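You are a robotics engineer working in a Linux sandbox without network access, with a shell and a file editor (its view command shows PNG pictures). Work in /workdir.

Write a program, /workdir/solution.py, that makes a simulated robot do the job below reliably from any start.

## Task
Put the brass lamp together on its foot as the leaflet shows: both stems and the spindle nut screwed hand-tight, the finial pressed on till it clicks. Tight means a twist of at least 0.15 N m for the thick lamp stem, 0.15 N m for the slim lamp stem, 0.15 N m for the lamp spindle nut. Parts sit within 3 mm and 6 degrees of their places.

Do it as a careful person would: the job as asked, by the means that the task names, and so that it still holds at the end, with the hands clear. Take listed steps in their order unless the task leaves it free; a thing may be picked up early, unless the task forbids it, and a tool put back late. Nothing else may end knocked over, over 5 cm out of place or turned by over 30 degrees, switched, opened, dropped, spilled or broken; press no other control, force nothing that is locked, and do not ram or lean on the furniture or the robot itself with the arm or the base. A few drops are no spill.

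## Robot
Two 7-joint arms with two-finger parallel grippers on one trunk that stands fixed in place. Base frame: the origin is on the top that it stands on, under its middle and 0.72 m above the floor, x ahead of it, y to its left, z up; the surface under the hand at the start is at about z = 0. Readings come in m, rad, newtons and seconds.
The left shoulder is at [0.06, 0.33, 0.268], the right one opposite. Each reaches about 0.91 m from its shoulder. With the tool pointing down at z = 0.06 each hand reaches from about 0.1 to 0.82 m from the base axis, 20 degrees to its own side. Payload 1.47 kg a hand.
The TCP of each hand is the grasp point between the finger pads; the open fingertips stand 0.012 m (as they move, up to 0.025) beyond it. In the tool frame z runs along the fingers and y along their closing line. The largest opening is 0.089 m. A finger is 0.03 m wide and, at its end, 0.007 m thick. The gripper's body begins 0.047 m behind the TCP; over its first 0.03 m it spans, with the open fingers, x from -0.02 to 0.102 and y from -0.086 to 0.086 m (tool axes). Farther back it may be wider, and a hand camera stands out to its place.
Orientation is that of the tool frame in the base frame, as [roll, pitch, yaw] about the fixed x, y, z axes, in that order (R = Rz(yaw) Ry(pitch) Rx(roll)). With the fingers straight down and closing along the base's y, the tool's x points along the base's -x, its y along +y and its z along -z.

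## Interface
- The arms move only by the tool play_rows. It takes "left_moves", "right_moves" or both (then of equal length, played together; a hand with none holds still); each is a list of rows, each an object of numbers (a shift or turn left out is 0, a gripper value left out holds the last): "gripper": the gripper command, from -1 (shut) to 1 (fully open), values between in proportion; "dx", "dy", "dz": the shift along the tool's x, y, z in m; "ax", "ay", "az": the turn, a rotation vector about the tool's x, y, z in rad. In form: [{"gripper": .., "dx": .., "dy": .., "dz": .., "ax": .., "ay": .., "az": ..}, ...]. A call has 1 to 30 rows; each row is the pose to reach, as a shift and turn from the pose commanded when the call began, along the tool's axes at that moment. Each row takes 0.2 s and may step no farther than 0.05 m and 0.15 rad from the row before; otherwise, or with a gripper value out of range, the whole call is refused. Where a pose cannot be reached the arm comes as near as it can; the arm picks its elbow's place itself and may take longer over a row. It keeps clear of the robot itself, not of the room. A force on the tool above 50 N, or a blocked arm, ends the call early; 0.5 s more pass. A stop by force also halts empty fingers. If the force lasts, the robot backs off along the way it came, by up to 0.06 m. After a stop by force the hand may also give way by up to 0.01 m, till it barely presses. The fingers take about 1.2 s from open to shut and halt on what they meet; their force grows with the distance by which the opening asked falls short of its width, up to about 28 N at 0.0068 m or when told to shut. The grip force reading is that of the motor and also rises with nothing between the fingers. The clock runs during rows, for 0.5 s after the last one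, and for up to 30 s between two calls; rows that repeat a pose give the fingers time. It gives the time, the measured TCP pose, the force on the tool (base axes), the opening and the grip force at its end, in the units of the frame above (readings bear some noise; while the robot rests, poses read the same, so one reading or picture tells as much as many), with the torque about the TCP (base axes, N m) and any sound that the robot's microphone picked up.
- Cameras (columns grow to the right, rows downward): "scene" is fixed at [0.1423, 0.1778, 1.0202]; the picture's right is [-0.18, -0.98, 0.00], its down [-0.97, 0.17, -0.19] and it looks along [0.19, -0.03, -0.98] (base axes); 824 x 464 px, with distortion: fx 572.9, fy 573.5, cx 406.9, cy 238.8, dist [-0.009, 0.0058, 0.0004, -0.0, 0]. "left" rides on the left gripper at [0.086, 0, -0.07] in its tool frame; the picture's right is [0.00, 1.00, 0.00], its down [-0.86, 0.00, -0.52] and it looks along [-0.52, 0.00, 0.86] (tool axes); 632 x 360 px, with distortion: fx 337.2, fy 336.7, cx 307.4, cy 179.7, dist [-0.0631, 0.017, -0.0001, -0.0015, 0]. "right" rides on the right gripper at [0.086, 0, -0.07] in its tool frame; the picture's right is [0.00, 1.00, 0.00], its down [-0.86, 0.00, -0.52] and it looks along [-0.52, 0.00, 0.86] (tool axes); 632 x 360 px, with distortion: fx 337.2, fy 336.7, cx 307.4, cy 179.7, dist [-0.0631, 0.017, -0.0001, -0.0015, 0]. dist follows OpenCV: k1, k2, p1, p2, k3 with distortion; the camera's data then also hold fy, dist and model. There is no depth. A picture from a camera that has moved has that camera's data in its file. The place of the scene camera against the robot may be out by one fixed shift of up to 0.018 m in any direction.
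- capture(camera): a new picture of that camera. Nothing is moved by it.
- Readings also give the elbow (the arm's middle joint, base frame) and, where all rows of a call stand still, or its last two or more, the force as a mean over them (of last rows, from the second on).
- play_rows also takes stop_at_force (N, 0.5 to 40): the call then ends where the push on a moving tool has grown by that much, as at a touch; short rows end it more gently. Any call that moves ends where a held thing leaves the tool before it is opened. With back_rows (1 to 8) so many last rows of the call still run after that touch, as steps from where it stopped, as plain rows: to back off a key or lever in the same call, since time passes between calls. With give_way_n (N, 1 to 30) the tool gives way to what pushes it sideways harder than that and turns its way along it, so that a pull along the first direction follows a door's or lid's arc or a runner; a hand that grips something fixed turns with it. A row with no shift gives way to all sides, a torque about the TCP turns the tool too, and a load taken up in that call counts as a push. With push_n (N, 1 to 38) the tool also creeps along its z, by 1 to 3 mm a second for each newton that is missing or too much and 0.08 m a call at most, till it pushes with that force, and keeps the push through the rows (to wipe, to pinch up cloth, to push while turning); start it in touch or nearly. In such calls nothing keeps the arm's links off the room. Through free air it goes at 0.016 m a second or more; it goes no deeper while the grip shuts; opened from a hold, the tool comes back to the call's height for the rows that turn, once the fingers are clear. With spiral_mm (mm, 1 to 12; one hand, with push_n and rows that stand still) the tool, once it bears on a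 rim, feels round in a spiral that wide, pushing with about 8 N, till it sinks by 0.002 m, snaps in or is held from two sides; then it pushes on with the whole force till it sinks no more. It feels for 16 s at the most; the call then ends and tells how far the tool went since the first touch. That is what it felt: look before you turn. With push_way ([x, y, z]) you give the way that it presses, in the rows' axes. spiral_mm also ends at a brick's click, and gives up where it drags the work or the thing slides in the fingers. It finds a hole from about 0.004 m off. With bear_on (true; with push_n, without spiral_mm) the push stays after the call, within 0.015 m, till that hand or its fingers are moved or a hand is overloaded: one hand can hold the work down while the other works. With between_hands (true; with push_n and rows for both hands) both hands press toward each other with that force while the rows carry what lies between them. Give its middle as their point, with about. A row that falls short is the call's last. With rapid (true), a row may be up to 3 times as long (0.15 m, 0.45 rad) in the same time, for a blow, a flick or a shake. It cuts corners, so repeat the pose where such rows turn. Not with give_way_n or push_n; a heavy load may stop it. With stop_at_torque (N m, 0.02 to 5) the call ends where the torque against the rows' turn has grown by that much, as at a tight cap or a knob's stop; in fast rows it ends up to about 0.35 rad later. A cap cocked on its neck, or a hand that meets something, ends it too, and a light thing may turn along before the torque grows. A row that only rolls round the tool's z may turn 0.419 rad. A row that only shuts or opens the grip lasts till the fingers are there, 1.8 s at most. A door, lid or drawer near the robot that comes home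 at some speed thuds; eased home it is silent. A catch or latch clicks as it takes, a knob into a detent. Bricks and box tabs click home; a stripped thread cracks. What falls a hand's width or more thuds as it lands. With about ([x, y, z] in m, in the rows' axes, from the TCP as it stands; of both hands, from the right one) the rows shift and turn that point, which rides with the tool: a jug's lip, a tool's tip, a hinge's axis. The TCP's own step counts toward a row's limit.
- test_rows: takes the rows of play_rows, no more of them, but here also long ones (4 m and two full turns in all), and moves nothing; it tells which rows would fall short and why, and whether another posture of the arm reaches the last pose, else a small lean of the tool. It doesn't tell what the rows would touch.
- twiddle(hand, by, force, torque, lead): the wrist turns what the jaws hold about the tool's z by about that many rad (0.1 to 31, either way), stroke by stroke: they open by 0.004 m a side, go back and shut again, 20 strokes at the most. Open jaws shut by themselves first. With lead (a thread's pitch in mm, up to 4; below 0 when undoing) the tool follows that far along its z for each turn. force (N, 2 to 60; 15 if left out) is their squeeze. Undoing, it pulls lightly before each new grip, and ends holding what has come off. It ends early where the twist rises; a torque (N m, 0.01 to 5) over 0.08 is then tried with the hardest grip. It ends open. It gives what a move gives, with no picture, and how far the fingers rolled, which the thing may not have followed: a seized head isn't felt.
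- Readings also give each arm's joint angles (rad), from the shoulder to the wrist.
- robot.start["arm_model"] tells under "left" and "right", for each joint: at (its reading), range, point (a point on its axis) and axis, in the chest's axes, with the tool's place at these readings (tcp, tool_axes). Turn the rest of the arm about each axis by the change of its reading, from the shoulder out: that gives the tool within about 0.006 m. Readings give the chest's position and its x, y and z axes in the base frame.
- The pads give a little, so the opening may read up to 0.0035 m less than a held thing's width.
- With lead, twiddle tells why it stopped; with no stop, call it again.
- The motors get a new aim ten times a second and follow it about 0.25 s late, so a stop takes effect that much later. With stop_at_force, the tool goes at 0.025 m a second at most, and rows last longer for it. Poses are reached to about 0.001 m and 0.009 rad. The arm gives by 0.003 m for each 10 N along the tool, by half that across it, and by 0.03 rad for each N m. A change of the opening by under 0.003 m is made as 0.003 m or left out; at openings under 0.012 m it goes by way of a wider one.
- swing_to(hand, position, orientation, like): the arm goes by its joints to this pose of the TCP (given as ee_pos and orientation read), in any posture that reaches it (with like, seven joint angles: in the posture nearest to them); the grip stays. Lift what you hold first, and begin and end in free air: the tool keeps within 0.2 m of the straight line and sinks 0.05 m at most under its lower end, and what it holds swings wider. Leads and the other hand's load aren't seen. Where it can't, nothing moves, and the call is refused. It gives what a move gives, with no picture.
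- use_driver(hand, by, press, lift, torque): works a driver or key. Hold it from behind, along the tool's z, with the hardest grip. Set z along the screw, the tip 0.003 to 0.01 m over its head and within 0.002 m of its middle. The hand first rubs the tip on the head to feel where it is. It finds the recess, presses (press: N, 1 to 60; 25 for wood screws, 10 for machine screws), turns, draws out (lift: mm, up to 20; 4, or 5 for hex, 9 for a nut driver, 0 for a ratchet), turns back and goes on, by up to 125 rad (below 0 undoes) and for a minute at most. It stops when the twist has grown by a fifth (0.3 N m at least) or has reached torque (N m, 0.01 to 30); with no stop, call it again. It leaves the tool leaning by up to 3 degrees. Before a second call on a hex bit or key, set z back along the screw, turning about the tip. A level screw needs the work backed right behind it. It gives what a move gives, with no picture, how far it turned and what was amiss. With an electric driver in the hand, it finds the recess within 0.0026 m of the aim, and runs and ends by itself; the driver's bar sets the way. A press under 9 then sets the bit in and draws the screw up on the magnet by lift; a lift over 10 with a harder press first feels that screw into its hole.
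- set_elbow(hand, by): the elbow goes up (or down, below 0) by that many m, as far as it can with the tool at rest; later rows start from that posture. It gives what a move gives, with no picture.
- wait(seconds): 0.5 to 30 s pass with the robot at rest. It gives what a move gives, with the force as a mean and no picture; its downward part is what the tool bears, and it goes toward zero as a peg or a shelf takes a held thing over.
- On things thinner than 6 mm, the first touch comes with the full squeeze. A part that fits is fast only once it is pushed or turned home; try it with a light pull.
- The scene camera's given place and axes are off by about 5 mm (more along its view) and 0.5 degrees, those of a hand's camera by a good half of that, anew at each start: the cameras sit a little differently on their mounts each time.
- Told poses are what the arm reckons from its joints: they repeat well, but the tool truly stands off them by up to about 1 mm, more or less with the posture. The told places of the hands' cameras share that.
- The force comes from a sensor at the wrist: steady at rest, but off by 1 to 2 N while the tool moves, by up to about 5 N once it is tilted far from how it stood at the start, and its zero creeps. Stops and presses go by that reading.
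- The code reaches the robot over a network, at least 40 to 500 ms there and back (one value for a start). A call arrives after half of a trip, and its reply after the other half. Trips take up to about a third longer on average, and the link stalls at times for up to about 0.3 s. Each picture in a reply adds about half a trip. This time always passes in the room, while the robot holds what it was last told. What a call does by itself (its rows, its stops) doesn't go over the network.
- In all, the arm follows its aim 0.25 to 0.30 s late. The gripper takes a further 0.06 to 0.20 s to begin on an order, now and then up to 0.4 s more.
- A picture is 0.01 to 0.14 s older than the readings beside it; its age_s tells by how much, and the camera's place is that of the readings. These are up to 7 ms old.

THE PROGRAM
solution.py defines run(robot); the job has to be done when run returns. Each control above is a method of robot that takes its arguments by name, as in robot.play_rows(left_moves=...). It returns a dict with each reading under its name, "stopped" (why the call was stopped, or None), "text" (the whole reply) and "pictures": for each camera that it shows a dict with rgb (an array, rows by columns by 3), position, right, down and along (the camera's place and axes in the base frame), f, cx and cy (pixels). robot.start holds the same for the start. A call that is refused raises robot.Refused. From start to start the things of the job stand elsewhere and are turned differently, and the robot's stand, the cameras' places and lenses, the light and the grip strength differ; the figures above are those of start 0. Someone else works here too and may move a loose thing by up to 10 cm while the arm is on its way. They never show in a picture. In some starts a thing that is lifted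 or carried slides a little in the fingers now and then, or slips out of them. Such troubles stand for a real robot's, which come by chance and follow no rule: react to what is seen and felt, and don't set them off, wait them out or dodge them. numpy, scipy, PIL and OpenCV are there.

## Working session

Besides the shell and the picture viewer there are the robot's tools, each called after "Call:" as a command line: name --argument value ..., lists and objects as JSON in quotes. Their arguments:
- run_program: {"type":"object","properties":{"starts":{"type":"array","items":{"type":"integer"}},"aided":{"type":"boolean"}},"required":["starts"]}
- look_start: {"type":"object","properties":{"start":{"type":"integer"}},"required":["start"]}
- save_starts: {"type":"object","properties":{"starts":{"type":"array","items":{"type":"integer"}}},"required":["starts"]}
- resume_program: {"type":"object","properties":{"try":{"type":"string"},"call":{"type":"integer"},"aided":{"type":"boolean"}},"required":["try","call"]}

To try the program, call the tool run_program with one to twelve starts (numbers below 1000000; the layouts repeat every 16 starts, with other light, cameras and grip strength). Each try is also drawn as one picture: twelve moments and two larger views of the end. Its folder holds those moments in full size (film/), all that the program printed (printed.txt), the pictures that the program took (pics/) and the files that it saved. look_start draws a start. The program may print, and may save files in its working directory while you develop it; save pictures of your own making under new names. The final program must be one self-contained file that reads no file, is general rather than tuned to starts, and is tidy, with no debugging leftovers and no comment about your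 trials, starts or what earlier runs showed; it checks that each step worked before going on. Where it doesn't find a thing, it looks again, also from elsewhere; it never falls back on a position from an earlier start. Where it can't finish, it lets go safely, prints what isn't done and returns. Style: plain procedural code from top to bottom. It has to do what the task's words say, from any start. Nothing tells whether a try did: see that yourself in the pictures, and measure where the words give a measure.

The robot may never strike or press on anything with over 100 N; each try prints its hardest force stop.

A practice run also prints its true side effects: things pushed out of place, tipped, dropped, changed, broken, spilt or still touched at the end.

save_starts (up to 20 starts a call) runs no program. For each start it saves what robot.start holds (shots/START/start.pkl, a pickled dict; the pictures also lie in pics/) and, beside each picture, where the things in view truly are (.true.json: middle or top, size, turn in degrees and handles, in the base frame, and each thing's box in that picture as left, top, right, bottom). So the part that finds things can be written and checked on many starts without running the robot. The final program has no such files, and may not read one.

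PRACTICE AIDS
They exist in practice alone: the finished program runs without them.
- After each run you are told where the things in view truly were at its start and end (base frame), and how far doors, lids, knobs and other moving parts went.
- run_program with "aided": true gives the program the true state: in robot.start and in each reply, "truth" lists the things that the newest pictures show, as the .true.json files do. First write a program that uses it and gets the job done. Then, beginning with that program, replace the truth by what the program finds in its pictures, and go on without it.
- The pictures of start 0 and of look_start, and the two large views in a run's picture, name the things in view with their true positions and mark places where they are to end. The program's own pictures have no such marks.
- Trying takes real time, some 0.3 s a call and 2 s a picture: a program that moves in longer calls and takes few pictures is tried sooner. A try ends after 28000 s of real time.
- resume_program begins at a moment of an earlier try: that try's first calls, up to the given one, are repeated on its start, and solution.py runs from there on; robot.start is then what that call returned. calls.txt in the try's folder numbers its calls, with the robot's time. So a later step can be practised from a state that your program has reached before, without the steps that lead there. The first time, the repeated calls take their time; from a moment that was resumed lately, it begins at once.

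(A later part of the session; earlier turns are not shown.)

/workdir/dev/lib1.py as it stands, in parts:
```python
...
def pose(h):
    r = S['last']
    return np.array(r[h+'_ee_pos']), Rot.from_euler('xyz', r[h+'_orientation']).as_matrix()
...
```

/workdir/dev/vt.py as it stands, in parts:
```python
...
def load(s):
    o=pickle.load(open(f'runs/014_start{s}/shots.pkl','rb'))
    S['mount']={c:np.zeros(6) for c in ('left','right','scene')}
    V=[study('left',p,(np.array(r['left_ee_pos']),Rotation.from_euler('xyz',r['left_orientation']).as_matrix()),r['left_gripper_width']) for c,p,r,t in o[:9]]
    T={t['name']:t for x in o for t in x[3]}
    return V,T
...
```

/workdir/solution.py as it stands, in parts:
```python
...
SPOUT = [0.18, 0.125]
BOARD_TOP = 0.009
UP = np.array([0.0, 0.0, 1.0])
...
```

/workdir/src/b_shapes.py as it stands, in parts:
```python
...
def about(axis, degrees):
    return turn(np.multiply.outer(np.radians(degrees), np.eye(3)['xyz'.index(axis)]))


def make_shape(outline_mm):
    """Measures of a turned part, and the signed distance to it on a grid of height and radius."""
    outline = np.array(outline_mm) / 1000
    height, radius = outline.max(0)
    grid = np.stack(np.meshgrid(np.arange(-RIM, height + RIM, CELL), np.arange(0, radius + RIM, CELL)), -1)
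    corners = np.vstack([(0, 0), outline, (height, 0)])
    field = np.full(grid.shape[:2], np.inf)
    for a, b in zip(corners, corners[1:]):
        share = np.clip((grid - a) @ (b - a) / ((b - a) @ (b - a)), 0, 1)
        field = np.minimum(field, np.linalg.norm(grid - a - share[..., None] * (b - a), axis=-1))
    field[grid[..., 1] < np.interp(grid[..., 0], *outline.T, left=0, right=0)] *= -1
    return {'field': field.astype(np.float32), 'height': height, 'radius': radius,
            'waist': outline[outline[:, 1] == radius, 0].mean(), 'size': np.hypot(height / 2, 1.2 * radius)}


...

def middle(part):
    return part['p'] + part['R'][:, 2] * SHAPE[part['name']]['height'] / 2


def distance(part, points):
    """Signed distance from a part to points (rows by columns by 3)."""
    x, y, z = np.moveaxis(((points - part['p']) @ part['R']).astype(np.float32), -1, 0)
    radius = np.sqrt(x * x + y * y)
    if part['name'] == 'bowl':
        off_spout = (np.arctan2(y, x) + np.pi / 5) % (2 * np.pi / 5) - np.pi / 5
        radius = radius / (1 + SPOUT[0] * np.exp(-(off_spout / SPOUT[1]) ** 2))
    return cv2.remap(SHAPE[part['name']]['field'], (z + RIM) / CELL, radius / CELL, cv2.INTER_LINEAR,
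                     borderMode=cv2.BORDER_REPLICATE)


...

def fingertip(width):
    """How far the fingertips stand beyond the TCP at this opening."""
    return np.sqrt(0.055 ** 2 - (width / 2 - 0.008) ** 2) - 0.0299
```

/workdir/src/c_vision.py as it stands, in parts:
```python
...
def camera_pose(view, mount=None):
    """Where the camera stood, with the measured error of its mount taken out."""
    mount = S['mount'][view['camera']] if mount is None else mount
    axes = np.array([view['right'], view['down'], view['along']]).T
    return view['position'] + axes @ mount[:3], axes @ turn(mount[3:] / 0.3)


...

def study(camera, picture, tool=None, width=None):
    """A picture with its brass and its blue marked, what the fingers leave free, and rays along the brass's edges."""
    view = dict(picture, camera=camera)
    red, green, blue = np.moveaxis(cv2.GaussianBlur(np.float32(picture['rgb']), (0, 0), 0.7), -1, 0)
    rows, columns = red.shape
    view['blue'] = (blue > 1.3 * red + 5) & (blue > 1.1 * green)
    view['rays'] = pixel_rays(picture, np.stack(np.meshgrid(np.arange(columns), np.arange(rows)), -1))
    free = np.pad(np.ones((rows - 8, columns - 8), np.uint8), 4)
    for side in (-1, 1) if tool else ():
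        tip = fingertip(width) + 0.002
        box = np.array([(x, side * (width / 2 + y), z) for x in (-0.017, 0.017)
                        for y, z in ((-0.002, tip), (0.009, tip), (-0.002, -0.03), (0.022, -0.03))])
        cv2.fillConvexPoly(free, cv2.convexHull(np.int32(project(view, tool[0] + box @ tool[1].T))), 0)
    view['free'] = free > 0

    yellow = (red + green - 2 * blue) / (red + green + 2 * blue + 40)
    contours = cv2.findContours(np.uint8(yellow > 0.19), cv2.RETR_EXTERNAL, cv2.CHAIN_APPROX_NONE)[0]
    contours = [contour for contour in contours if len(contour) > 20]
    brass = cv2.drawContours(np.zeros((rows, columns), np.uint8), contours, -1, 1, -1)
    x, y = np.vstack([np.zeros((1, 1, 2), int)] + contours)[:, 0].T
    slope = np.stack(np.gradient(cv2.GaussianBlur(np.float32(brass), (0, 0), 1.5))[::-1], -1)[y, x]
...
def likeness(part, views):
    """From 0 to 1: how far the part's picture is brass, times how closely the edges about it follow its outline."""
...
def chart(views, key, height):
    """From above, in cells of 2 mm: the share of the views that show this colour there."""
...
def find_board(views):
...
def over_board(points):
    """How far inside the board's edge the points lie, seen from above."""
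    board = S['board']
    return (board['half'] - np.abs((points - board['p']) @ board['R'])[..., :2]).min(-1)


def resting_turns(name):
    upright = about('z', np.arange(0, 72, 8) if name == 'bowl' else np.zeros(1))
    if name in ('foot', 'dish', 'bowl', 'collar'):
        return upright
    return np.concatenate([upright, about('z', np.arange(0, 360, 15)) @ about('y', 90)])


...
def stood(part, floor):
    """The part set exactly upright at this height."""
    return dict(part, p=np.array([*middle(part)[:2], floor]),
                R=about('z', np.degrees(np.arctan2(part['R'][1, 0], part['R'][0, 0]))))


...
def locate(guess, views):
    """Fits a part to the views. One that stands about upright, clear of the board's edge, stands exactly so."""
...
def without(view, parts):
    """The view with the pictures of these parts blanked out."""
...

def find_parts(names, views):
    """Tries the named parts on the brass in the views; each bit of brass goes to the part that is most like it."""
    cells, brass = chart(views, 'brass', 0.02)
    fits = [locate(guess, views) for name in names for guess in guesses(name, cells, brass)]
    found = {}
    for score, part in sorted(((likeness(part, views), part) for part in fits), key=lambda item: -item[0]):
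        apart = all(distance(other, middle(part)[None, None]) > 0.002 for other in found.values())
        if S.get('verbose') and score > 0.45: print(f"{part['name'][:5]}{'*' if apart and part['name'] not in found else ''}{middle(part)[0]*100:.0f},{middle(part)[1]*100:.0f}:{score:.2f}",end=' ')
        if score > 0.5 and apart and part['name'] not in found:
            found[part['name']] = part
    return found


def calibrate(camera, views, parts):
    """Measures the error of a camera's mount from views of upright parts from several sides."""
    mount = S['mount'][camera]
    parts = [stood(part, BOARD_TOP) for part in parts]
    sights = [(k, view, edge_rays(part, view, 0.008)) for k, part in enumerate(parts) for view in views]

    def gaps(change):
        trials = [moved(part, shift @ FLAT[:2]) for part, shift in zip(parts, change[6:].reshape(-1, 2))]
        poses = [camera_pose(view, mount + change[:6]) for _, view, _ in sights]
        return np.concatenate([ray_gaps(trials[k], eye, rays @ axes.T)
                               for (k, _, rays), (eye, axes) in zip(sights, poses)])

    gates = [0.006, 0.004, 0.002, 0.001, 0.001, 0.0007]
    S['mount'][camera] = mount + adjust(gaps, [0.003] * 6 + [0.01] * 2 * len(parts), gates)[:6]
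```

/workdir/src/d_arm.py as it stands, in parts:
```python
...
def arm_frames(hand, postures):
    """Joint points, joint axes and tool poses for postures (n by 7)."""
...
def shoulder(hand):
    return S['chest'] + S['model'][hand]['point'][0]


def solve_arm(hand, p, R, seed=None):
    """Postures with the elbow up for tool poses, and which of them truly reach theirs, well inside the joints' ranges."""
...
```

View /workdir/pics/z.png

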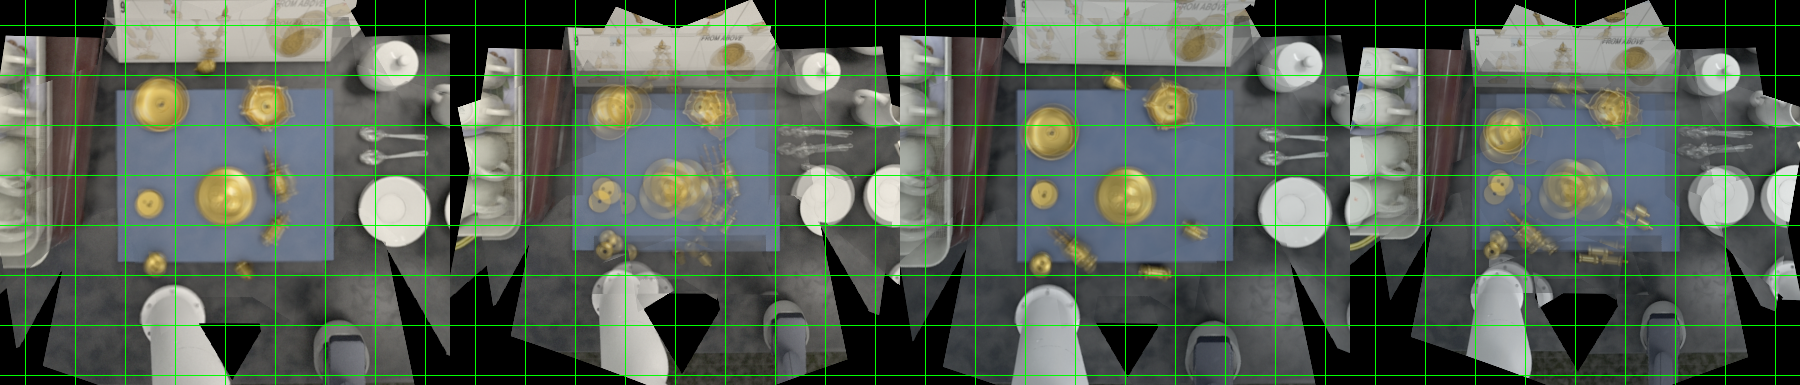

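```bash
cd /workdir; cat > src/a_head.py <<'E'
"""Puts the brass lamp together on its foot, in the order of the leaflet.

The hand nearer to the blue board does the work, and its camera finds the parts by their outlines. A part that
lies on its side, or that the hand can't take from above, is first stood on a free spot of the board.

A part is a dict with its name, the middle of its underside (p) and its axes (R, with z toward its top).
A pose of the tool is a pair p, R. Lengths are in m unless a name says mm.
"""
import itertools

import cv2
import numpy as np
from scipy.spatial.transform import Rotation

ORDER = ['dish', 'thick stem', 'bead', 'collar', 'slim stem', 'bowl', 'nut', 'finial']
SCREWED = ['thick stem', 'slim stem', 'nut']

# Outlines of the turned parts, as (height, radius) from the underside up.
OUTLINE_MM = {
    'foot': [(0, 56), (4, 56), (9.5, 42), (17.5, 35.5), (28, 18), (30, 15), (34, 15), (34, 3.8), (49, 3.8)],
    'dish': [(0, 25), (5, 41), (13, 49.7), (14, 49.7)],
    'thick stem': [(0, 13.1), (4.7, 13.1), (8, 10.5), (13.7, 10.5), (20.8, 15.8), (32.5, 15.8), (46.6, 10.5),
                   (52, 10.5), (53.2, 13.1), (57.3, 13.1), (57.3, 3.6), (96, 3.6)],
    'bead': [(0, 12.3), (2, 16.3), (6.3, 19.8), (13.7, 19.8), (18, 16.3), (20, 12.3)],
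    'collar': [(0, 25.8), (10, 25.8)],
    'slim stem': [(0, 12.6), (3.7, 12.6), (7.7, 9), (34, 9), (38.5, 12.6), (42.2, 12.6), (42.2, 3.5), (57, 3.5)],
    'bowl': [(0, 18), (6, 32), (17, 40.1), (18, 40.1)],
    'nut': [(0, 12.1), (27, 12.1), (27.6, 8.2), (31, 8.2), (31, 3.9), (40, 3.9)],
    'finial': [(0, 11.4), (3.8, 11.4), (6.8, 12.6), (18.7, 12.6), (36, 2.2), (44, 0.8)],
}
SPOUT_GROWTH, SPOUT_ANGLE = 0.18, 0.125
# The height on each part at which the next one sits.
SHOULDER_MM = {'foot': 34, 'dish': 6, 'thick stem': 57.3, 'bead': 20, 'collar': 10, 'slim stem': 42.2, 'bowl': 6,
               'nut': 31, 'finial': 44}
# Where a part is gripped: its width there, the opening to come with, the heights between which the pads bear,
# and the height of the fingertips in a grip from above.
GRIP_MM = {
    'dish': (27, 33, 3, 6, 3),
    'thick stem': (31.6, 46, 21, 32.5, 26.5),
    'bead': (38.5, 52, 6.3, 13.7, 3),
    'collar': (50, 64, 2, 9, 2),
    'slim stem': (25.2, 39, 38.5, 42.2, 2),
    'bowl': (80, 89, 16, 18, 5),
    'nut': (24.2, 38, 9, 23, 9),
    'finial': (25.2, 39, 8, 18.7, 3),
}
BOARD_TOP = 0.009
WIDEST = 0.089
UP = np.array([0.0, 0.0, 1.0])
DOWN = np.diag([-1.0, 1.0, -1.0])
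CELL, RIM = 0.0005, 0.06

# The robot, its last reply, the hand at work and what is known of the scene.
S = {}
E
python3 - <<'E'
s=open('/workdir/src/b_shapes.py').read()
a=s.index("def make_shape"); b=s.index("def middle")
s=s[:a]+'''def make_shape(names):
    """Measures of a stack of turned parts, and the signed distance to it on a grid of height and radius."""
    bases = np.cumsum([0] + [SHOULDER_MM[name] for name in names])
    outlines = [np.add(OUTLINE_MM[name], (base, 0)) / 1000 for name, base in zip(names, bases)]
    height, radius = np.vstack(outlines).max(0)
    grid = np.stack(np.meshgrid(np.arange(-RIM, height + RIM, CELL), np.arange(0, radius + RIM, CELL)), -1)
    fields = []
    for outline in outlines:
        corners = np.vstack([outline[0] * (1, 0), outline, outline[-1] * (1, 0)])
        field = np.full(grid.shape[:2], np.inf)
        for a, b in zip(corners, corners[1:]):
            share = np.clip((grid - a) @ (b - a) / ((b - a) @ (b - a)), 0, 1)
            field = np.minimum(field, np.linalg.norm(grid - a - share[..., None] * (b - a), axis=-1))
        fields.append(np.where(grid[..., 1] < np.interp(grid[..., 0], *outline.T, left=0, right=0), -field, field))
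    return {'field': np.float32(np.min(fields, 0)), 'height': height, 'radius': radius, 'shoulder': bases[-1] / 1000,
            'waist': outlines[0][outlines[0][:, 1] == radius, 0].mean(), 'size': np.hypot(height / 2, 1.2 * radius)}


SHAPE = {name: make_shape([name]) for name in ORDER}


'''+s[b:]
s=s.replace("SPOUT[0]","SPOUT_GROWTH").replace("SPOUT[1]","SPOUT_ANGLE")
s=s.replace('''def fingertip(''','''def upright(part):
    return part['R'][2, 2] > 0.9999


def fingertip(''')
open('/workdir/src/b_shapes.py','w').write(s)

s=open('/workdir/src/c_vision.py').read()
s=s.replace("if name in ('foot', 'dish', 'bowl', 'collar'):","if name in ('lamp', 'dish', 'bowl', 'collar'):").replace("    upright = about('z', np.arange(0, 72, 8)","    standing = about('z', np.arange(0, 72, 8)").replace("        return upright\n","        return standing\n").replace("np.concatenate([upright,","np.concatenate([standing,")
import re
s=re.sub(r"        if S.get\('verbose'\).*\n","",s)
s=s.replace('''def find_parts(names, views):
    """Tries the named parts on the brass in the views; each bit of brass goes to the part that is most like it."""
    cells, brass = chart(views, 'brass', 0.02)
''','''def find_parts(names, views, spot=None):
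    """Tries the named parts on the brass in the views (about one spot, if given), the best likeness first."""
    cells, brass = chart(views, 'brass', 0.02)
    if spot is not None:
        brass[np.linalg.norm((cells - spot)[..., :2], axis=-1) > 0.06] = 0
    brass[over_board(cells) < -0.2] = 0
''')
s=s.replace("mount = S['mount'][view['camera']] if mount is None else mount","mount = view.get('mount', S['mount']) if mount is None else mount")
s=s.replace("def study(camera, picture, tool=None, width=None):","def study(picture, pose=None, width=None):").replace("view = dict(picture, camera=camera)","view = dict(picture)").replace("for side in (-1, 1) if tool else ():","for side in (-1, 1) if pose else ():").replace("tool[0] + box @ tool[1].T","pose[0] + box @ pose[1].T")
s=s.replace("view.get('mount', S['mount'])","S['mount']")
s=s.replace("def calibrate(camera, views, parts):","def calibrate(views, parts):").replace("S['mount'][camera]","S['mount']").replace("of a camera's mount","of the hand camera's mount")
open('/workdir/src/c_vision.py','w').write(s)
E
cat >> src/d_arm.py <<'E'


def hand_balls(*widths):
    """Balls (x, y, z, radius) in the tool's frame that cover the gripper, its camera and its fingers at these openings."""
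    balls = [(0, -0.03, -0.072, 0.025), (0, 0, -0.072, 0.025), (0, 0.03, -0.072, 0.025), (0, -0.012, -0.11, 0.043),
             (0, 0.012, -0.11, 0.043), (0, 0, -0.16, 0.055), (0, 0, -0.2, 0.06), (0, 0, -0.25, 0.07),
             (0.084, -0.01, -0.078, 0.028), (0.084, 0.01, -0.078, 0.028), (0.065, 0, -0.12, 0.035)]
    for width, side in itertools.product(widths, (-1, 1)):
        finger = [(x, y, back, 0) for x in np.linspace(-0.015, 0.015, 5)
                  for y, back in ((0, 0), (0.007, 0), (0, 0.01), (0.013, 0.01), (0, 0.023), (0.013, 0.023))]
        finger += [(0, 0.012, 0.042, 0.017), (0, 0.025, 0.062, 0.018)]
        balls += [(x, side * (width / 2 + y), fingertip(width) - back, radius) for x, y, back, radius in finger]
    return np.array(balls)


def held_balls(held):
    """Points on a part, given in the tool's frame, as balls."""
    rings = [(radius * np.cos(angle), radius * np.sin(angle), height)
             for height, radius in OUTLINE_MM[held['name']] + [(0, 0), (0, 12)]
             for angle in np.linspace(0, 2 * np.pi, int(radius / 2) + 1)]
    return np.column_stack([held['p'] + np.array(rings) / 1000 @ held['R'].T, np.zeros(len(rings))])


def floor_gaps(points):
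    """How far the points are from the table and the board."""
    return np.minimum(points[..., 2], np.maximum(points[..., 2] - BOARD_TOP, -over_board(points)))


def robot_gaps(points):
    """How far the points are from the room that the robot keeps round the arm's column and its camera mast."""
    off_column = np.linalg.norm((points - shoulder(S['hand']))[..., :2], axis=-1)
    around_shoulder = np.linalg.norm(points - shoulder(S['hand']), axis=-1) - 0.13
    return np.minimum.reduce([off_column - 0.08, around_shoulder, np.linalg.norm(points[..., :2], axis=-1) - 0.08])


def room_gaps(points, parts):
    """How far the points are from the parts, and from the room left to the leaflet and the tea things round the board."""
    x, y, z = np.moveaxis((points - S['board']['p']) @ S['board']['R'], -1, 0)
    far, left, right = S['board']['half'][0] - x, S['board']['half'][1] - y, S['board']['half'][1] + y
    zones = [(0.81 * (far + 0.053) + 0.59 * z, z - 0.28),
             (left + 0.03, z - 0.085, far - 0.3), (left + 0.075, z - 0.175, far - 0.38),
             (right + 0.045, z - 0.025, far - 0.32), (right + 0.035, z - 0.105, far - 0.09),
             (right + 0.14, z - 0.2, far - 0.11)]
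    return np.minimum.reduce([np.maximum.reduce(zone) for zone in zones] + [distance(part, points) for part in parts])


def placed(balls, p, R):
    return p[:, None] + balls[:, :3] @ R.transpose(0, 2, 1)


def clearance(p, R, balls, parts):
    """For tool poses, the least gap from the balls to the floor and the robot, and that to all else."""
    points = placed(balls, p, R)
    return ((np.minimum(floor_gaps(points), robot_gaps(points)) - balls[:, 3]).min(1),
            (room_gaps(points, parts) - balls[:, 3]).min(1))


def arm_clearance(postures, parts):
    """The least gap from the wrist and the forearm to the things in the room."""
    joints = arm_frames(S['hand'], postures)[0]
    points = joints[:, 4:5] + np.array([0, 0.25, 0.5, 0.75])[:, None] * (joints[:, 3:4] - joints[:, 4:5])
    return (np.minimum(floor_gaps(points), room_gaps(points, parts)) - [0.065, 0.085, 0.1, 0.1]).min(1)


def other_parts(name=None):
    return [part for part in S['parts'].values() if part['name'] != name]
E
cat > src/e_move.py <<'E'


# ---------------------------------------------------------------- moving

def ask(control, **arguments):
    S['reply'] = getattr(S['robot'], control)(**arguments)
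    return S['reply']


def reading(name):
    return np.array(S['reply'][f"{S['hand']}_{name}"])


def tool():
    return reading('ee_pos'), Rotation.from_euler('xyz', reading('orientation')).as_matrix()


def play(rows, **options):
    """Plays rows; true if they ran to their end."""
    reply = ask('play_rows', **{S['hand'] + '_moves': rows}, **options)
    return not reply['stopped'] and 'out of reach' not in reply['text']


def rows_to(p, R, step):
    here, axes = tool()
    way = np.concatenate([(p - here) @ axes, Rotation.from_matrix(axes.T @ R).as_rotvec()])
    count = int(np.clip(max(np.linalg.norm(way[:3]) / step, np.linalg.norm(way[3:]) / 0.06) + 0.99, 1, 30))
    return [dict(zip(('dx', 'dy', 'dz', 'ax', 'ay', 'az'), (way * (k + 1) / count).tolist())) for k in range(count)]


def move(p, R, step=0.015, **options):
    return play(rows_to(p, R, step), **options)


def shift(way, step=0.015, **options):
    p, R = tool()
    return move(p + way, R, step, **options)


def set_grip(width):
    play([{'gripper': float(np.clip(2 * width / WIDEST - 1, -1, 1))}])


def swing(hand, posture):
    _, _, p, R = arm_frames(hand, posture[None])
    try:
        return not ask('swing_to', hand=hand, position=p[0].tolist(), like=posture.tolist(),
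                       orientation=Rotation.from_matrix(R[0]).as_euler('xyz').tolist())['stopped']
    except S['robot'].Refused:
        return False


def go(goal):
    """Swings the arm to a posture by the quickest way that keeps it, and what it holds, clear. True if it got there."""
    hand = S['hand']
    balls = hand_balls(reading('gripper_width'))
    if S['held']:
        balls = np.vstack([balls, held_balls(S['held'])])
    ends = np.array([reading('joint angles'), goal])
    _, _, p, R = arm_frames(hand, ends)
    rises = np.repeat([0.05, 0.11, 0.18, 0.27], 2)[:, None] * UP
    raised = solve_arm(hand, np.tile(p, (4, 1)) + rises, np.tile(R, (4, 1, 1)), np.tile(ends, (4, 1)))[0]
    high = [[turned, -0.35, 0, 1.9, 0, 1.35, ends[:, 6].mean()] for turned in np.linspace(*ends[:, 0], 3)]
    stops = np.vstack([ends, raised, high])
    known = {}

    def is_free(leg):
        if leg not in known:
            postures = np.linspace(stops[leg[0]], stops[leg[1]], 40)
            _, _, p, R = arm_frames(hand, postures)
            gaps = np.min([*clearance(p, R, balls, other_parts()), arm_clearance(postures, other_parts())], 0)
            along = np.cumsum(np.linalg.norm(np.diff(p, axis=0, prepend=p[:1]), axis=1))
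            wanted = np.full(len(gaps), 0.018)
            if leg[0] == 0:
                wanted = np.minimum(wanted, gaps[0] - 0.002 + 0.1 * along)
            if leg[1] == 1:
                wanted = np.minimum(wanted, gaps[-1] - 0.002 + 0.1 * (along[-1] - along))
            known[leg] = np.all(gaps > wanted)
        return known[leg]

    routes = [(0, *via, 1) for count in range(4) for via in itertools.permutations(range(2, len(stops)), count)]
    for route in sorted(routes, key=lambda route: np.sum(1.5 + np.abs(np.diff(stops[list(route)], axis=0)).max(1))):
        if all(is_free(leg) for leg in zip(route, route[1:])):
            return all(swing(hand, stops[k]) for k in route[1:])
    return False


def reachable(p, R, parts, back=None):
    """Postures for tool poses (or for those poses shifted by back), and which of them the arm can safely take."""
    postures, good = solve_arm(S['hand'], p, R)
    good &= arm_clearance(postures, parts) > 0
    if back is not None:
        near = postures
        postures, also = solve_arm(S['hand'], p + back, R, near)
        good &= also & (np.abs(postures - near).max(1) < 0.7)
    return postures, good


def effort(postures):
    return np.abs(postures - reading('joint angles')).max(1)


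def picture():
    ask('wait', seconds=0.5)
    return study(S['robot'].capture(camera=S['hand'])['pictures'][S['hand']], tool(), reading('gripper_width'))


def look_at(target, reach, earlier=(), heading=None):
    """A view of the target from about this far, from another side than the earlier views; None if there is none."""
    yaw, lean, far = np.reshape(np.meshgrid(np.arange(0, 360, 20), [0, 15, 30, 45, 60], [1, 1.2, 1.5]), (3, -1))
    R = about('z', yaw) @ about('y', lean) @ DOWN
    sight = R @ [-0.517, 0, 0.856]
    eye = target - reach * far[:, None] * sight
    p = eye - R @ [0.086, 0, -0.07]
    postures, good = reachable(p, R, other_parts())
    good &= np.min(clearance(p, R, hand_balls(WIDEST), other_parts()), 0) > 0.02
    cost = 0.2 * effort(postures) + 4 * far + np.abs(lean - 20) / 60
    line = np.linspace(target - 0.08 * sight, eye, 12, axis=1)
    cost += 5 * (np.minimum(robot_gaps(line) + 0.02, room_gaps(line, other_parts())).min(1) < 0.02)
    for view in earlier:
        cost += 20 * np.maximum(sight @ view['along'] - 0.85, 0)
    if heading is not None:
        cost += 2 - 2 * np.cos(np.radians(yaw - heading))
    for k in [k for k in np.argsort(cost) if good[k]][:6]:
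        if go(postures[k]):
            return picture()
    return None
E
cat > src/f_find.py <<'E'


# ---------------------------------------------------------------- finding the parts

def overview(spread):
    """Views from above of the board and what is about it."""
    board = S['board']
    views = []
    for corner, heading in (((1, 1), 200), ((1, -1), 160), ((-1, -1), 110), ((-1, 1), 250)):
        offset = spread * np.array([*corner, 0]) * (0.7, 1, 0) - (0.02, 0, 0)
        views.append(look_at(board['p'] + board['R'] @ offset, 0.42, heading=heading))
    return [view for view in views if view]


def measure_camera():
    """Finds the board and the foot, and measures the camera's error on the foot. Gives the views of the board."""
    for spread in (0.1, 0.17, 0.05):
        views = overview(spread)
        S['board'] = find_board(views) or S['board']
        found = find_parts(['lamp', 'dish', 'bowl'], views)
        if 'lamp' in found:
            break
    else:
        raise RuntimeError('the foot was not found')
    S['parts'] = {'lamp': stood(found['lamp'], BOARD_TOP)}
    foot = S['parts']['lamp']['p']
    outward = np.degrees(np.arctan2(*(foot - shoulder(S['hand']))[1::-1]))
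    postures, good = solve_arm(S['hand'], foot + np.outer([0.125, 0.19, 0.125, 0.19], UP),
                               about('z', outward + np.array([315, 225, 135, 45])) @ DOWN)
    close = [picture() for posture in postures[good] if go(posture)]
    calibrate(views + close, [part for part in found.values() if over_board(part['p']) > 0.02])
    S['board'] = find_board(views) or S['board']
    return views


def survey(views):
    """Finds the lamp and the loose parts in these views; a small part in a new place is told from the rest from near by."""
    before = S['parts']
    lamp = locate(before['lamp'], views)
    if not upright(lamp) or likeness(lamp, views) < 0.5:
        lamp = find_parts(['lamp'], views).get('lamp')
    if not lamp or not upright(lamp):
        raise RuntimeError('the lamp was not seen standing')
    views = [without(view, [lamp]) for view in views]
    kept = {name: before[name] for name in S['loose'] if name in before and likeness(before[name], views) > 0.55}
    views = [without(view, kept.values()) for view in views]
    rough = find_parts([name for name in S['loose'] if name not in kept], views)
    S['parts'] = {'lamp': lamp, **kept, **rough}
    sure = {'lamp': lamp, **kept, **{name: rough[name] for name in ('dish', 'bowl', 'collar') if name in rough}}
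    unsure = [part for name, part in rough.items() if name not in sure]
    for part in sorted(unsure, key=lambda part: np.arctan2(*(middle(part) - lamp['p'])[:2])):
        close = []
        for _ in range(2):
            close += filter(None, [look_at(middle(part), 0.19, close)])
        close = [without(view, sure.values()) for view in close]
        found = find_parts([name for name in S['loose'] if name not in sure], close, middle(part)) if close else {}
        for name, fitted in found.items():
            if np.linalg.norm(middle(fitted) - middle(part)) < 0.025:
                sure[name] = fitted
                break
    S['parts'] = sure


def look_for(name):
    """The part as last seen; if it isn't known, the board and its surroundings are searched for it."""
    for spread in (0.1, 0.18, 0.04, 0.27):
        if name in S['parts']:
            break
        set_grip(WIDEST)
        survey(overview(spread))
    if name not in S['parts']:
        raise RuntimeError(f'the {name} was not found')
    return S['parts'][name]
E
cat > src/g_plan.py <<'E'


# ---------------------------------------------------------------- choosing grips and spots

def grip_measures(name):
    return np.array(GRIP_MM[name]) / 1000


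def in_tool(part, p, R):
    return dict(part, p=(part['p'] - p) @ R, R=R.T @ part['R'])


def in_room(held, p, R):
    return dict(held, p=p + R @ held['p'], R=R @ held['R'])


def top_grips(part, spins):
    """Tool poses that take a part from above, along its axis."""
    width, _, _, _, tips = grip_measures(part['name'])
    if part['name'] == 'bowl':
        # The pads bear on the rim between the spouts, with the hand set off to the side away from the nearest two.
        R = part['R'] @ about('z', np.arange(0, 360, 36)) @ DOWN
        return part['p'] + part['R'][:, 2] * (tips + fingertip(width)) + 0.009 * R[:, :, 0] * np.tile([[1], [-1]], (5, 1)) * BOWL_SIDE, R
    R = part['R'] @ about('z', spins) @ DOWN
    return np.tile(part['p'] + part['R'][:, 2] * (tips + fingertip(width)), (len(R), 1)), R


def slanted_grips(part, to_stand):
    """Tool poses that take a part across its axis at any slant, as deep as the floor lets them, and how well they hold."""
    width, opening, low, high, _ = grip_measures(part['name'])
    axis = part['R'][:, 2]
    pitches = np.arange(0, 73, 8) if to_stand else np.arange(30, 151, 10)
    spin, pitch, flip, aside = np.reshape(np.meshgrid(np.arange(0, 360, 7.5), pitches, [0, 180], [-0.005, 0, 0.005]), (4, -1))
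    R = part['R'] @ about('z', spin) @ about('y', pitch) @ about('z', flip) @ DOWN
    useful = (R[:, 2, 2] < -0.4) & (np.abs(R[:, 2, 1]) < 0.65)
    R, aside = R[useful], aside[useful]
    rise = UP - R[:, 2, 1:2] * R[:, :, 1]
    rise /= rise[:, 2:]
    p = part['p'] + axis * (low + high) / 2 + R @ [0, 0, 0.011 - fingertip(width)] + aside[:, None] * np.cross(rise, R[:, :, 1])
    tips = hand_balls(width, opening)
    tips = tips[tips[:, 3] == 0]
    for _ in range(4):
        if to_stand:
            p += axis * np.maximum(0.0022 - ((placed(tips, p, R) - part['p']) @ axis).min(1), 0)[:, None]
        points = placed(tips, p, R)
        height = points[..., 2] - BOARD_TOP * (over_board(points) > -0.003)
        p += rise * np.maximum(0.0018 - height.min(1), 0)[:, None]
    x, _, z = np.moveaxis((part['p'] + np.outer(np.linspace(low, high, 7), axis) - p[:, None]) @ R, -1, 0)
    return p, R, np.clip(np.minimum(0.015 - np.abs(x), fingertip(width) - z), 0, 0.006).mean(1)


def rank_grips(part, p, R, merit, shunned):
    """Of these grips the ones that the hand has room for and the arm can reach, the best first, with their postures."""
    width, opening = grip_measures(part['name'])[:2]
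    others = other_parts(part['name'])
    balls = hand_balls(width, opening)
    back = -0.06 * R[:, :, 2]
    hard, soft = np.min([clearance(p + way, R, balls, others) for way in (0, back / 3, back, 0.04 * UP)], 0)
    body = balls[balls[:, 3] > 0.02]
    over_part = (distance(part, placed(body, p, R)) - body[:, 3]).min(1)
    merit = merit + 150 * np.minimum(soft, 0.012) + 400 * np.minimum(soft - 0.003, 0)
    for bad in shunned:
        merit = merit - 3 * (np.einsum('nij,ij->n', R, bad) > 2.85)
    kept = np.flatnonzero((hard > 0.001) & (soft > -0.003) & (over_part > 0))
    if not len(kept):
        return []
    postures, good = reachable(p[kept], R[kept], others, back[kept])
    good &= reachable(p[kept] + 0.04 * UP, R[kept], others)[1]
    merit = merit[kept] - 0.05 * effort(postures) - 0.1 * np.abs(postures[:, 4])
    return [{'pose': (p[kept[k]], R[kept[k]]), 'posture': postures[k], 'merit': merit[k]}
            for k in np.argsort(-merit) if good[k]]


def free_spot(held, to_stand, near):
    """A tool pose that sets a held part down on the board where the next grip is easy, and the posture above it."""
    name, board = held['name'], S['board']
    width, opening = grip_measures(name)[:2]
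    others = other_parts(name)
    x, y = np.reshape(np.meshgrid(np.arange(-0.2, 0.21, 0.025), np.arange(-0.2, 0.21, 0.025)), (2, -1))
    spots = board['p'] + np.column_stack([x, y, np.full(len(x), BOARD_TOP)]) @ board['R'].T
    spread = SHAPE[name]['radius'] if to_stand else SHAPE[name]['size']
    room = np.min([distance(part, spots[:, None] + np.outer([0.01, 0.05, 0.17], UP)).min(1) for part in others], 0) - spread
    room = np.minimum(room, over_board(spots) - spread + 0.01)
    outward = np.linalg.norm((spots - shoulder(S['hand']))[:, :2], axis=1)
    usable = np.flatnonzero((room > 0.025) & (outward > 0.28) & (outward < 0.6))
    spot, yaw = np.reshape(np.meshgrid(usable, np.arange(0, 360, 20)), (2, -1))
    if not len(spot):
        return None
    if to_stand:
        axes, base = about('z', yaw), spots[spot]
        R = axes @ held['R'].T
    else:
        # The closing line stays level, and the part's axis lies level too.
        across = np.cross([0, 1, 0], held['R'][:, 2])
        across *= np.sign(-across[2]) / np.linalg.norm(across)
        R = about('z', yaw) @ np.array([held['R'][:, 2], np.cross(across, held['R'][:, 2]), across])
        axes = R @ held['R']
        base = spots[spot] + SHAPE[name]['radius'] * UP - axes[:, :, 2] * SHAPE[name]['height'] / 2
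    p = base - R @ held['p']
    back = -0.05 * R[:, :, 2]
    balls = hand_balls(opening)
    hard, soft = np.min([clearance(p + way, R, balls, others) for way in (0, back, 0.04 * UP)], 0)
    good = (hard > 0) & (soft > 0.008)
    if not to_stand:
        after = about('z', np.degrees(np.arctan2(axes[:, 1, 2], axes[:, 0, 2]))) @ about('y', 22) @ about('z', 180) @ DOWN
        centre = spots[spot] + 0.035 * UP
        good &= (clearance(centre, after, balls, others)[1] > 0.012) & reachable(centre, after, others, -0.06 * after[:, :, 2])[1]
    kept = np.flatnonzero(good)
    if not len(kept):
        return None
    postures, good = reachable(p[kept], R[kept], others, np.tile(0.04 * UP, (len(kept), 1)))
    good &= solve_arm(S['hand'], (p + back)[kept], R[kept], postures)[1]
    merit = (40 * np.minimum(soft[kept], 0.04) + 25 * np.minimum(room[spot[kept]], 0.06)
             + 20 * np.minimum(arm_clearance(postures, others), 0.06) - 0.3 * np.abs(postures - near).max(1))
    k = np.argmax(np.where(good, merit, -np.inf))
    return {'pose': (p[kept[k]], R[kept[k]]), 'posture': postures[k]} if good[k] else None


def plan_grip(part, shunned):
    """The grip to take a part with, and what for: to go on the lamp, to stand it up, or only to lay it elsewhere."""
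    name = part['name']
    if upright(part) or name in ('dish', 'bowl'):
        for grip in rank_grips(part, *top_grips(part, np.arange(0, 360, 10)), 0, shunned)[:1]:
            return dict(grip, aim='lamp' if upright(part) else 'stand')
    plans = []
    for aim in ('stand', 'lay') if name not in ('dish', 'bowl') else ():
        if aim == 'lay' and (abs(part['R'][2, 2]) > 0.7 or plans and plans[0]['merit'] > 3.5):
            break
        p, R, hold = slanted_grips(part, aim == 'stand')
        firm = hold > 0.001
        merit = 700 * np.minimum(hold, 0.004) + 100 * hold - 1.5 * np.abs(R[:, 2, 1]) + 0.5 * (-R[:, 2, 2] - 1)
        tried = []
        for grip in rank_grips(part, p[firm], R[firm], merit[firm], shunned) if firm.any() else []:
            held = in_tool(part, *grip['pose'])
            if all(held['R'][:, 2] @ axis < 0.999 for axis in tried):
                tried.append(held['R'][:, 2])
                if free_spot(held, aim == 'stand', grip['posture']):
                    plans.append(dict(grip, aim=aim, merit=grip['merit'] - (aim == 'lay')))
                    break
    return max(plans, key=lambda plan: plan['merit'], default=None)
E
sed -i 's/^BOARD_TOP = 0.009/BOWL_SIDE = 1\nBOARD_TOP = 0.009/' src/a_head.py
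cat > dev/pt.py <<'E'
import sys,pickle,time,glob,json
exec(''.join(open(f).read() for f in sorted(glob.glob('src/[a-g]_*.py'))))
r=pickle.load(open('shots/0/start.pkl','rb'))
S.update(model=r['arm_model'],chest=np.array(r['chest position']),hand='left',reply=r,held=None,mount=np.zeros(6))
SHAPE['lamp']=make_shape(['foot'])
KEY={'thick stem':'thick','slim stem':'slim','nut':'nut','finial':'finial','dish':'dish','bowl':'oil bowl','bead':'bead','collar':'collar','lamp':'lamp foot'}
def desc(p):
    a=p['R'][:,2]; return f"{np.round(middle(p)*1000).astype(int)} az {np.degrees(np.arctan2(a[1],a[0])):.0f} tilt {np.degrees(np.arccos(np.clip(a[2],-1,1))):.0f}"
def pdesc(part,g):
    p,R=g['pose']; return f"pitch {np.degrees(np.arccos(-R[:,2]@part['R'][:,2])):.0f} lean {np.degrees(np.arccos(-R[2,2])):.0f} roll {np.degrees(np.arcsin(R[2,1])):.0f} cam {'up' if R[2,0]>0 else 'dn'} merit {g['merit']:.1f}"
def simulate(parts,fy,tag=''):
    S['board']={'p':np.array([0.342,fy,0]),'R':np.eye(3),'half':np.array([0.17,0.215])}
    S['parts']=dict(parts); S['parts']['lamp']={'name':'lamp','p':np.array([0.302,fy,0.009]),'R':np.eye(3)}
    for i,n in enumerate(ORDER):
        SHAPE['lamp']=make_shape(['foot']+ORDER[:i]); out=f'{tag} {n[:5]:5s} {desc(S["parts"][n])}'; t=time.time(); odd=False
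        for k in range(4):
            part=S['parts'][n]; g=plan_grip(part,[])
            if not g: out+=' NO PLAN'; odd=True; break
            if g['aim']=='lamp': odd|=g['merit']<1; out+=f" | top {g['merit']:.1f}"; break
            held=in_tool(part,*g['pose']); sp=free_spot(held,g['aim']=='stand',g['posture']); new=in_room(held,*sp['pose'])
            if g['aim']=='stand': new=stood(new,0.009)
            odd|=g['merit']<3.5 or g['aim']=='lay'
            S['parts'][n]=new; out+=f" | {g['aim']} {pdesc(part,g)} -> {np.round(new['p'][:2]*1000).astype(int)}"
        if odd or '-v' in sys.argv: print(out,f'{time.time()-t:.0f}s',flush=True)
        del S['parts'][n]
def fitted(s):
    try: return pickle.load(open(f'pics/parts{s}.pkl','rb'))
    except FileNotFoundError: pass
    o=pickle.load(open(f'runs/014_start{s}/shots.pkl','rb')); S['mount']=np.zeros(6); SHAPE['lamp']=make_shape(['foot'])
    V=[study(p,(np.array(r['left_ee_pos']),Rotation.from_euler('xyz',r['left_orientation']).as_matrix()),r['left_gripper_width']) for c,p,r,t in o[:9]]
    S['board']=find_board(V[:5]); calibrate(V,list(find_parts(['lamp','dish'],V[:5]).values())); F=find_parts(['lamp']+ORDER,V[:5])
    T={t['name']:t for x in o for t in x[3]}
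    c=lambda n:np.array([v for k,v in T.items() if KEY[n] in k][0]['centre'])
    if np.linalg.norm(middle(F['nut'])-c('nut'))>0.02: F['nut'],F['finial']=dict(F['finial'],name='nut'),dict(F['nut'],name='finial')
    for n in ('thick stem','slim stem','nut','finial'):
        F[n]=locate(F[n],V); F[n]['p'][2]+=c(n)[2]-middle(F[n])[2]
    pickle.dump(F,open(f'pics/parts{s}.pkl','wb')); return F
if __name__=='__main__':
    for s in [int(a) for a in sys.argv[1:] if a[0]!='-']:
        F=fitted(s); simulate(F,round((F['lamp']['p'][1]-0.025)/0.05)*0.05+0.025,s)
E
python3 dev/pt.py 0 -v
```

```text
0 dish  [404 304  16] az 0 tilt 0 NO PLAN 0s
0 thick [305   9  25] az 166 tilt 91 NO PLAN 0s
0 bead  [208 320  19] az 0 tilt 0 NO PLAN 1s
0 colla [306 336  14] az 0 tilt 0 NO PLAN 0s
0 slim  [171 148  19] az -53 tilt 77 NO PLAN 0s
0 bowl  [447  90  18] az 0 tilt 0 NO PLAN 0s
0 nut   [150 229  12] az -134 tilt 91 NO PLAN 0s
0 finia [546 328  10] az -57 tilt 110 | lay pitch 100 lean 11 roll 5 cam up merit 2.1 -> [425 289] | stand pitch 72 lean 18 roll -0 cam dn merit 4.9 -> [442  25] | stand pitch 40 lean 40 roll 0 cam up merit 4.7 -> [392  25] | stand pitch 24 lean 24 roll 0 cam up merit 5.0 -> [342  25] 5s
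```

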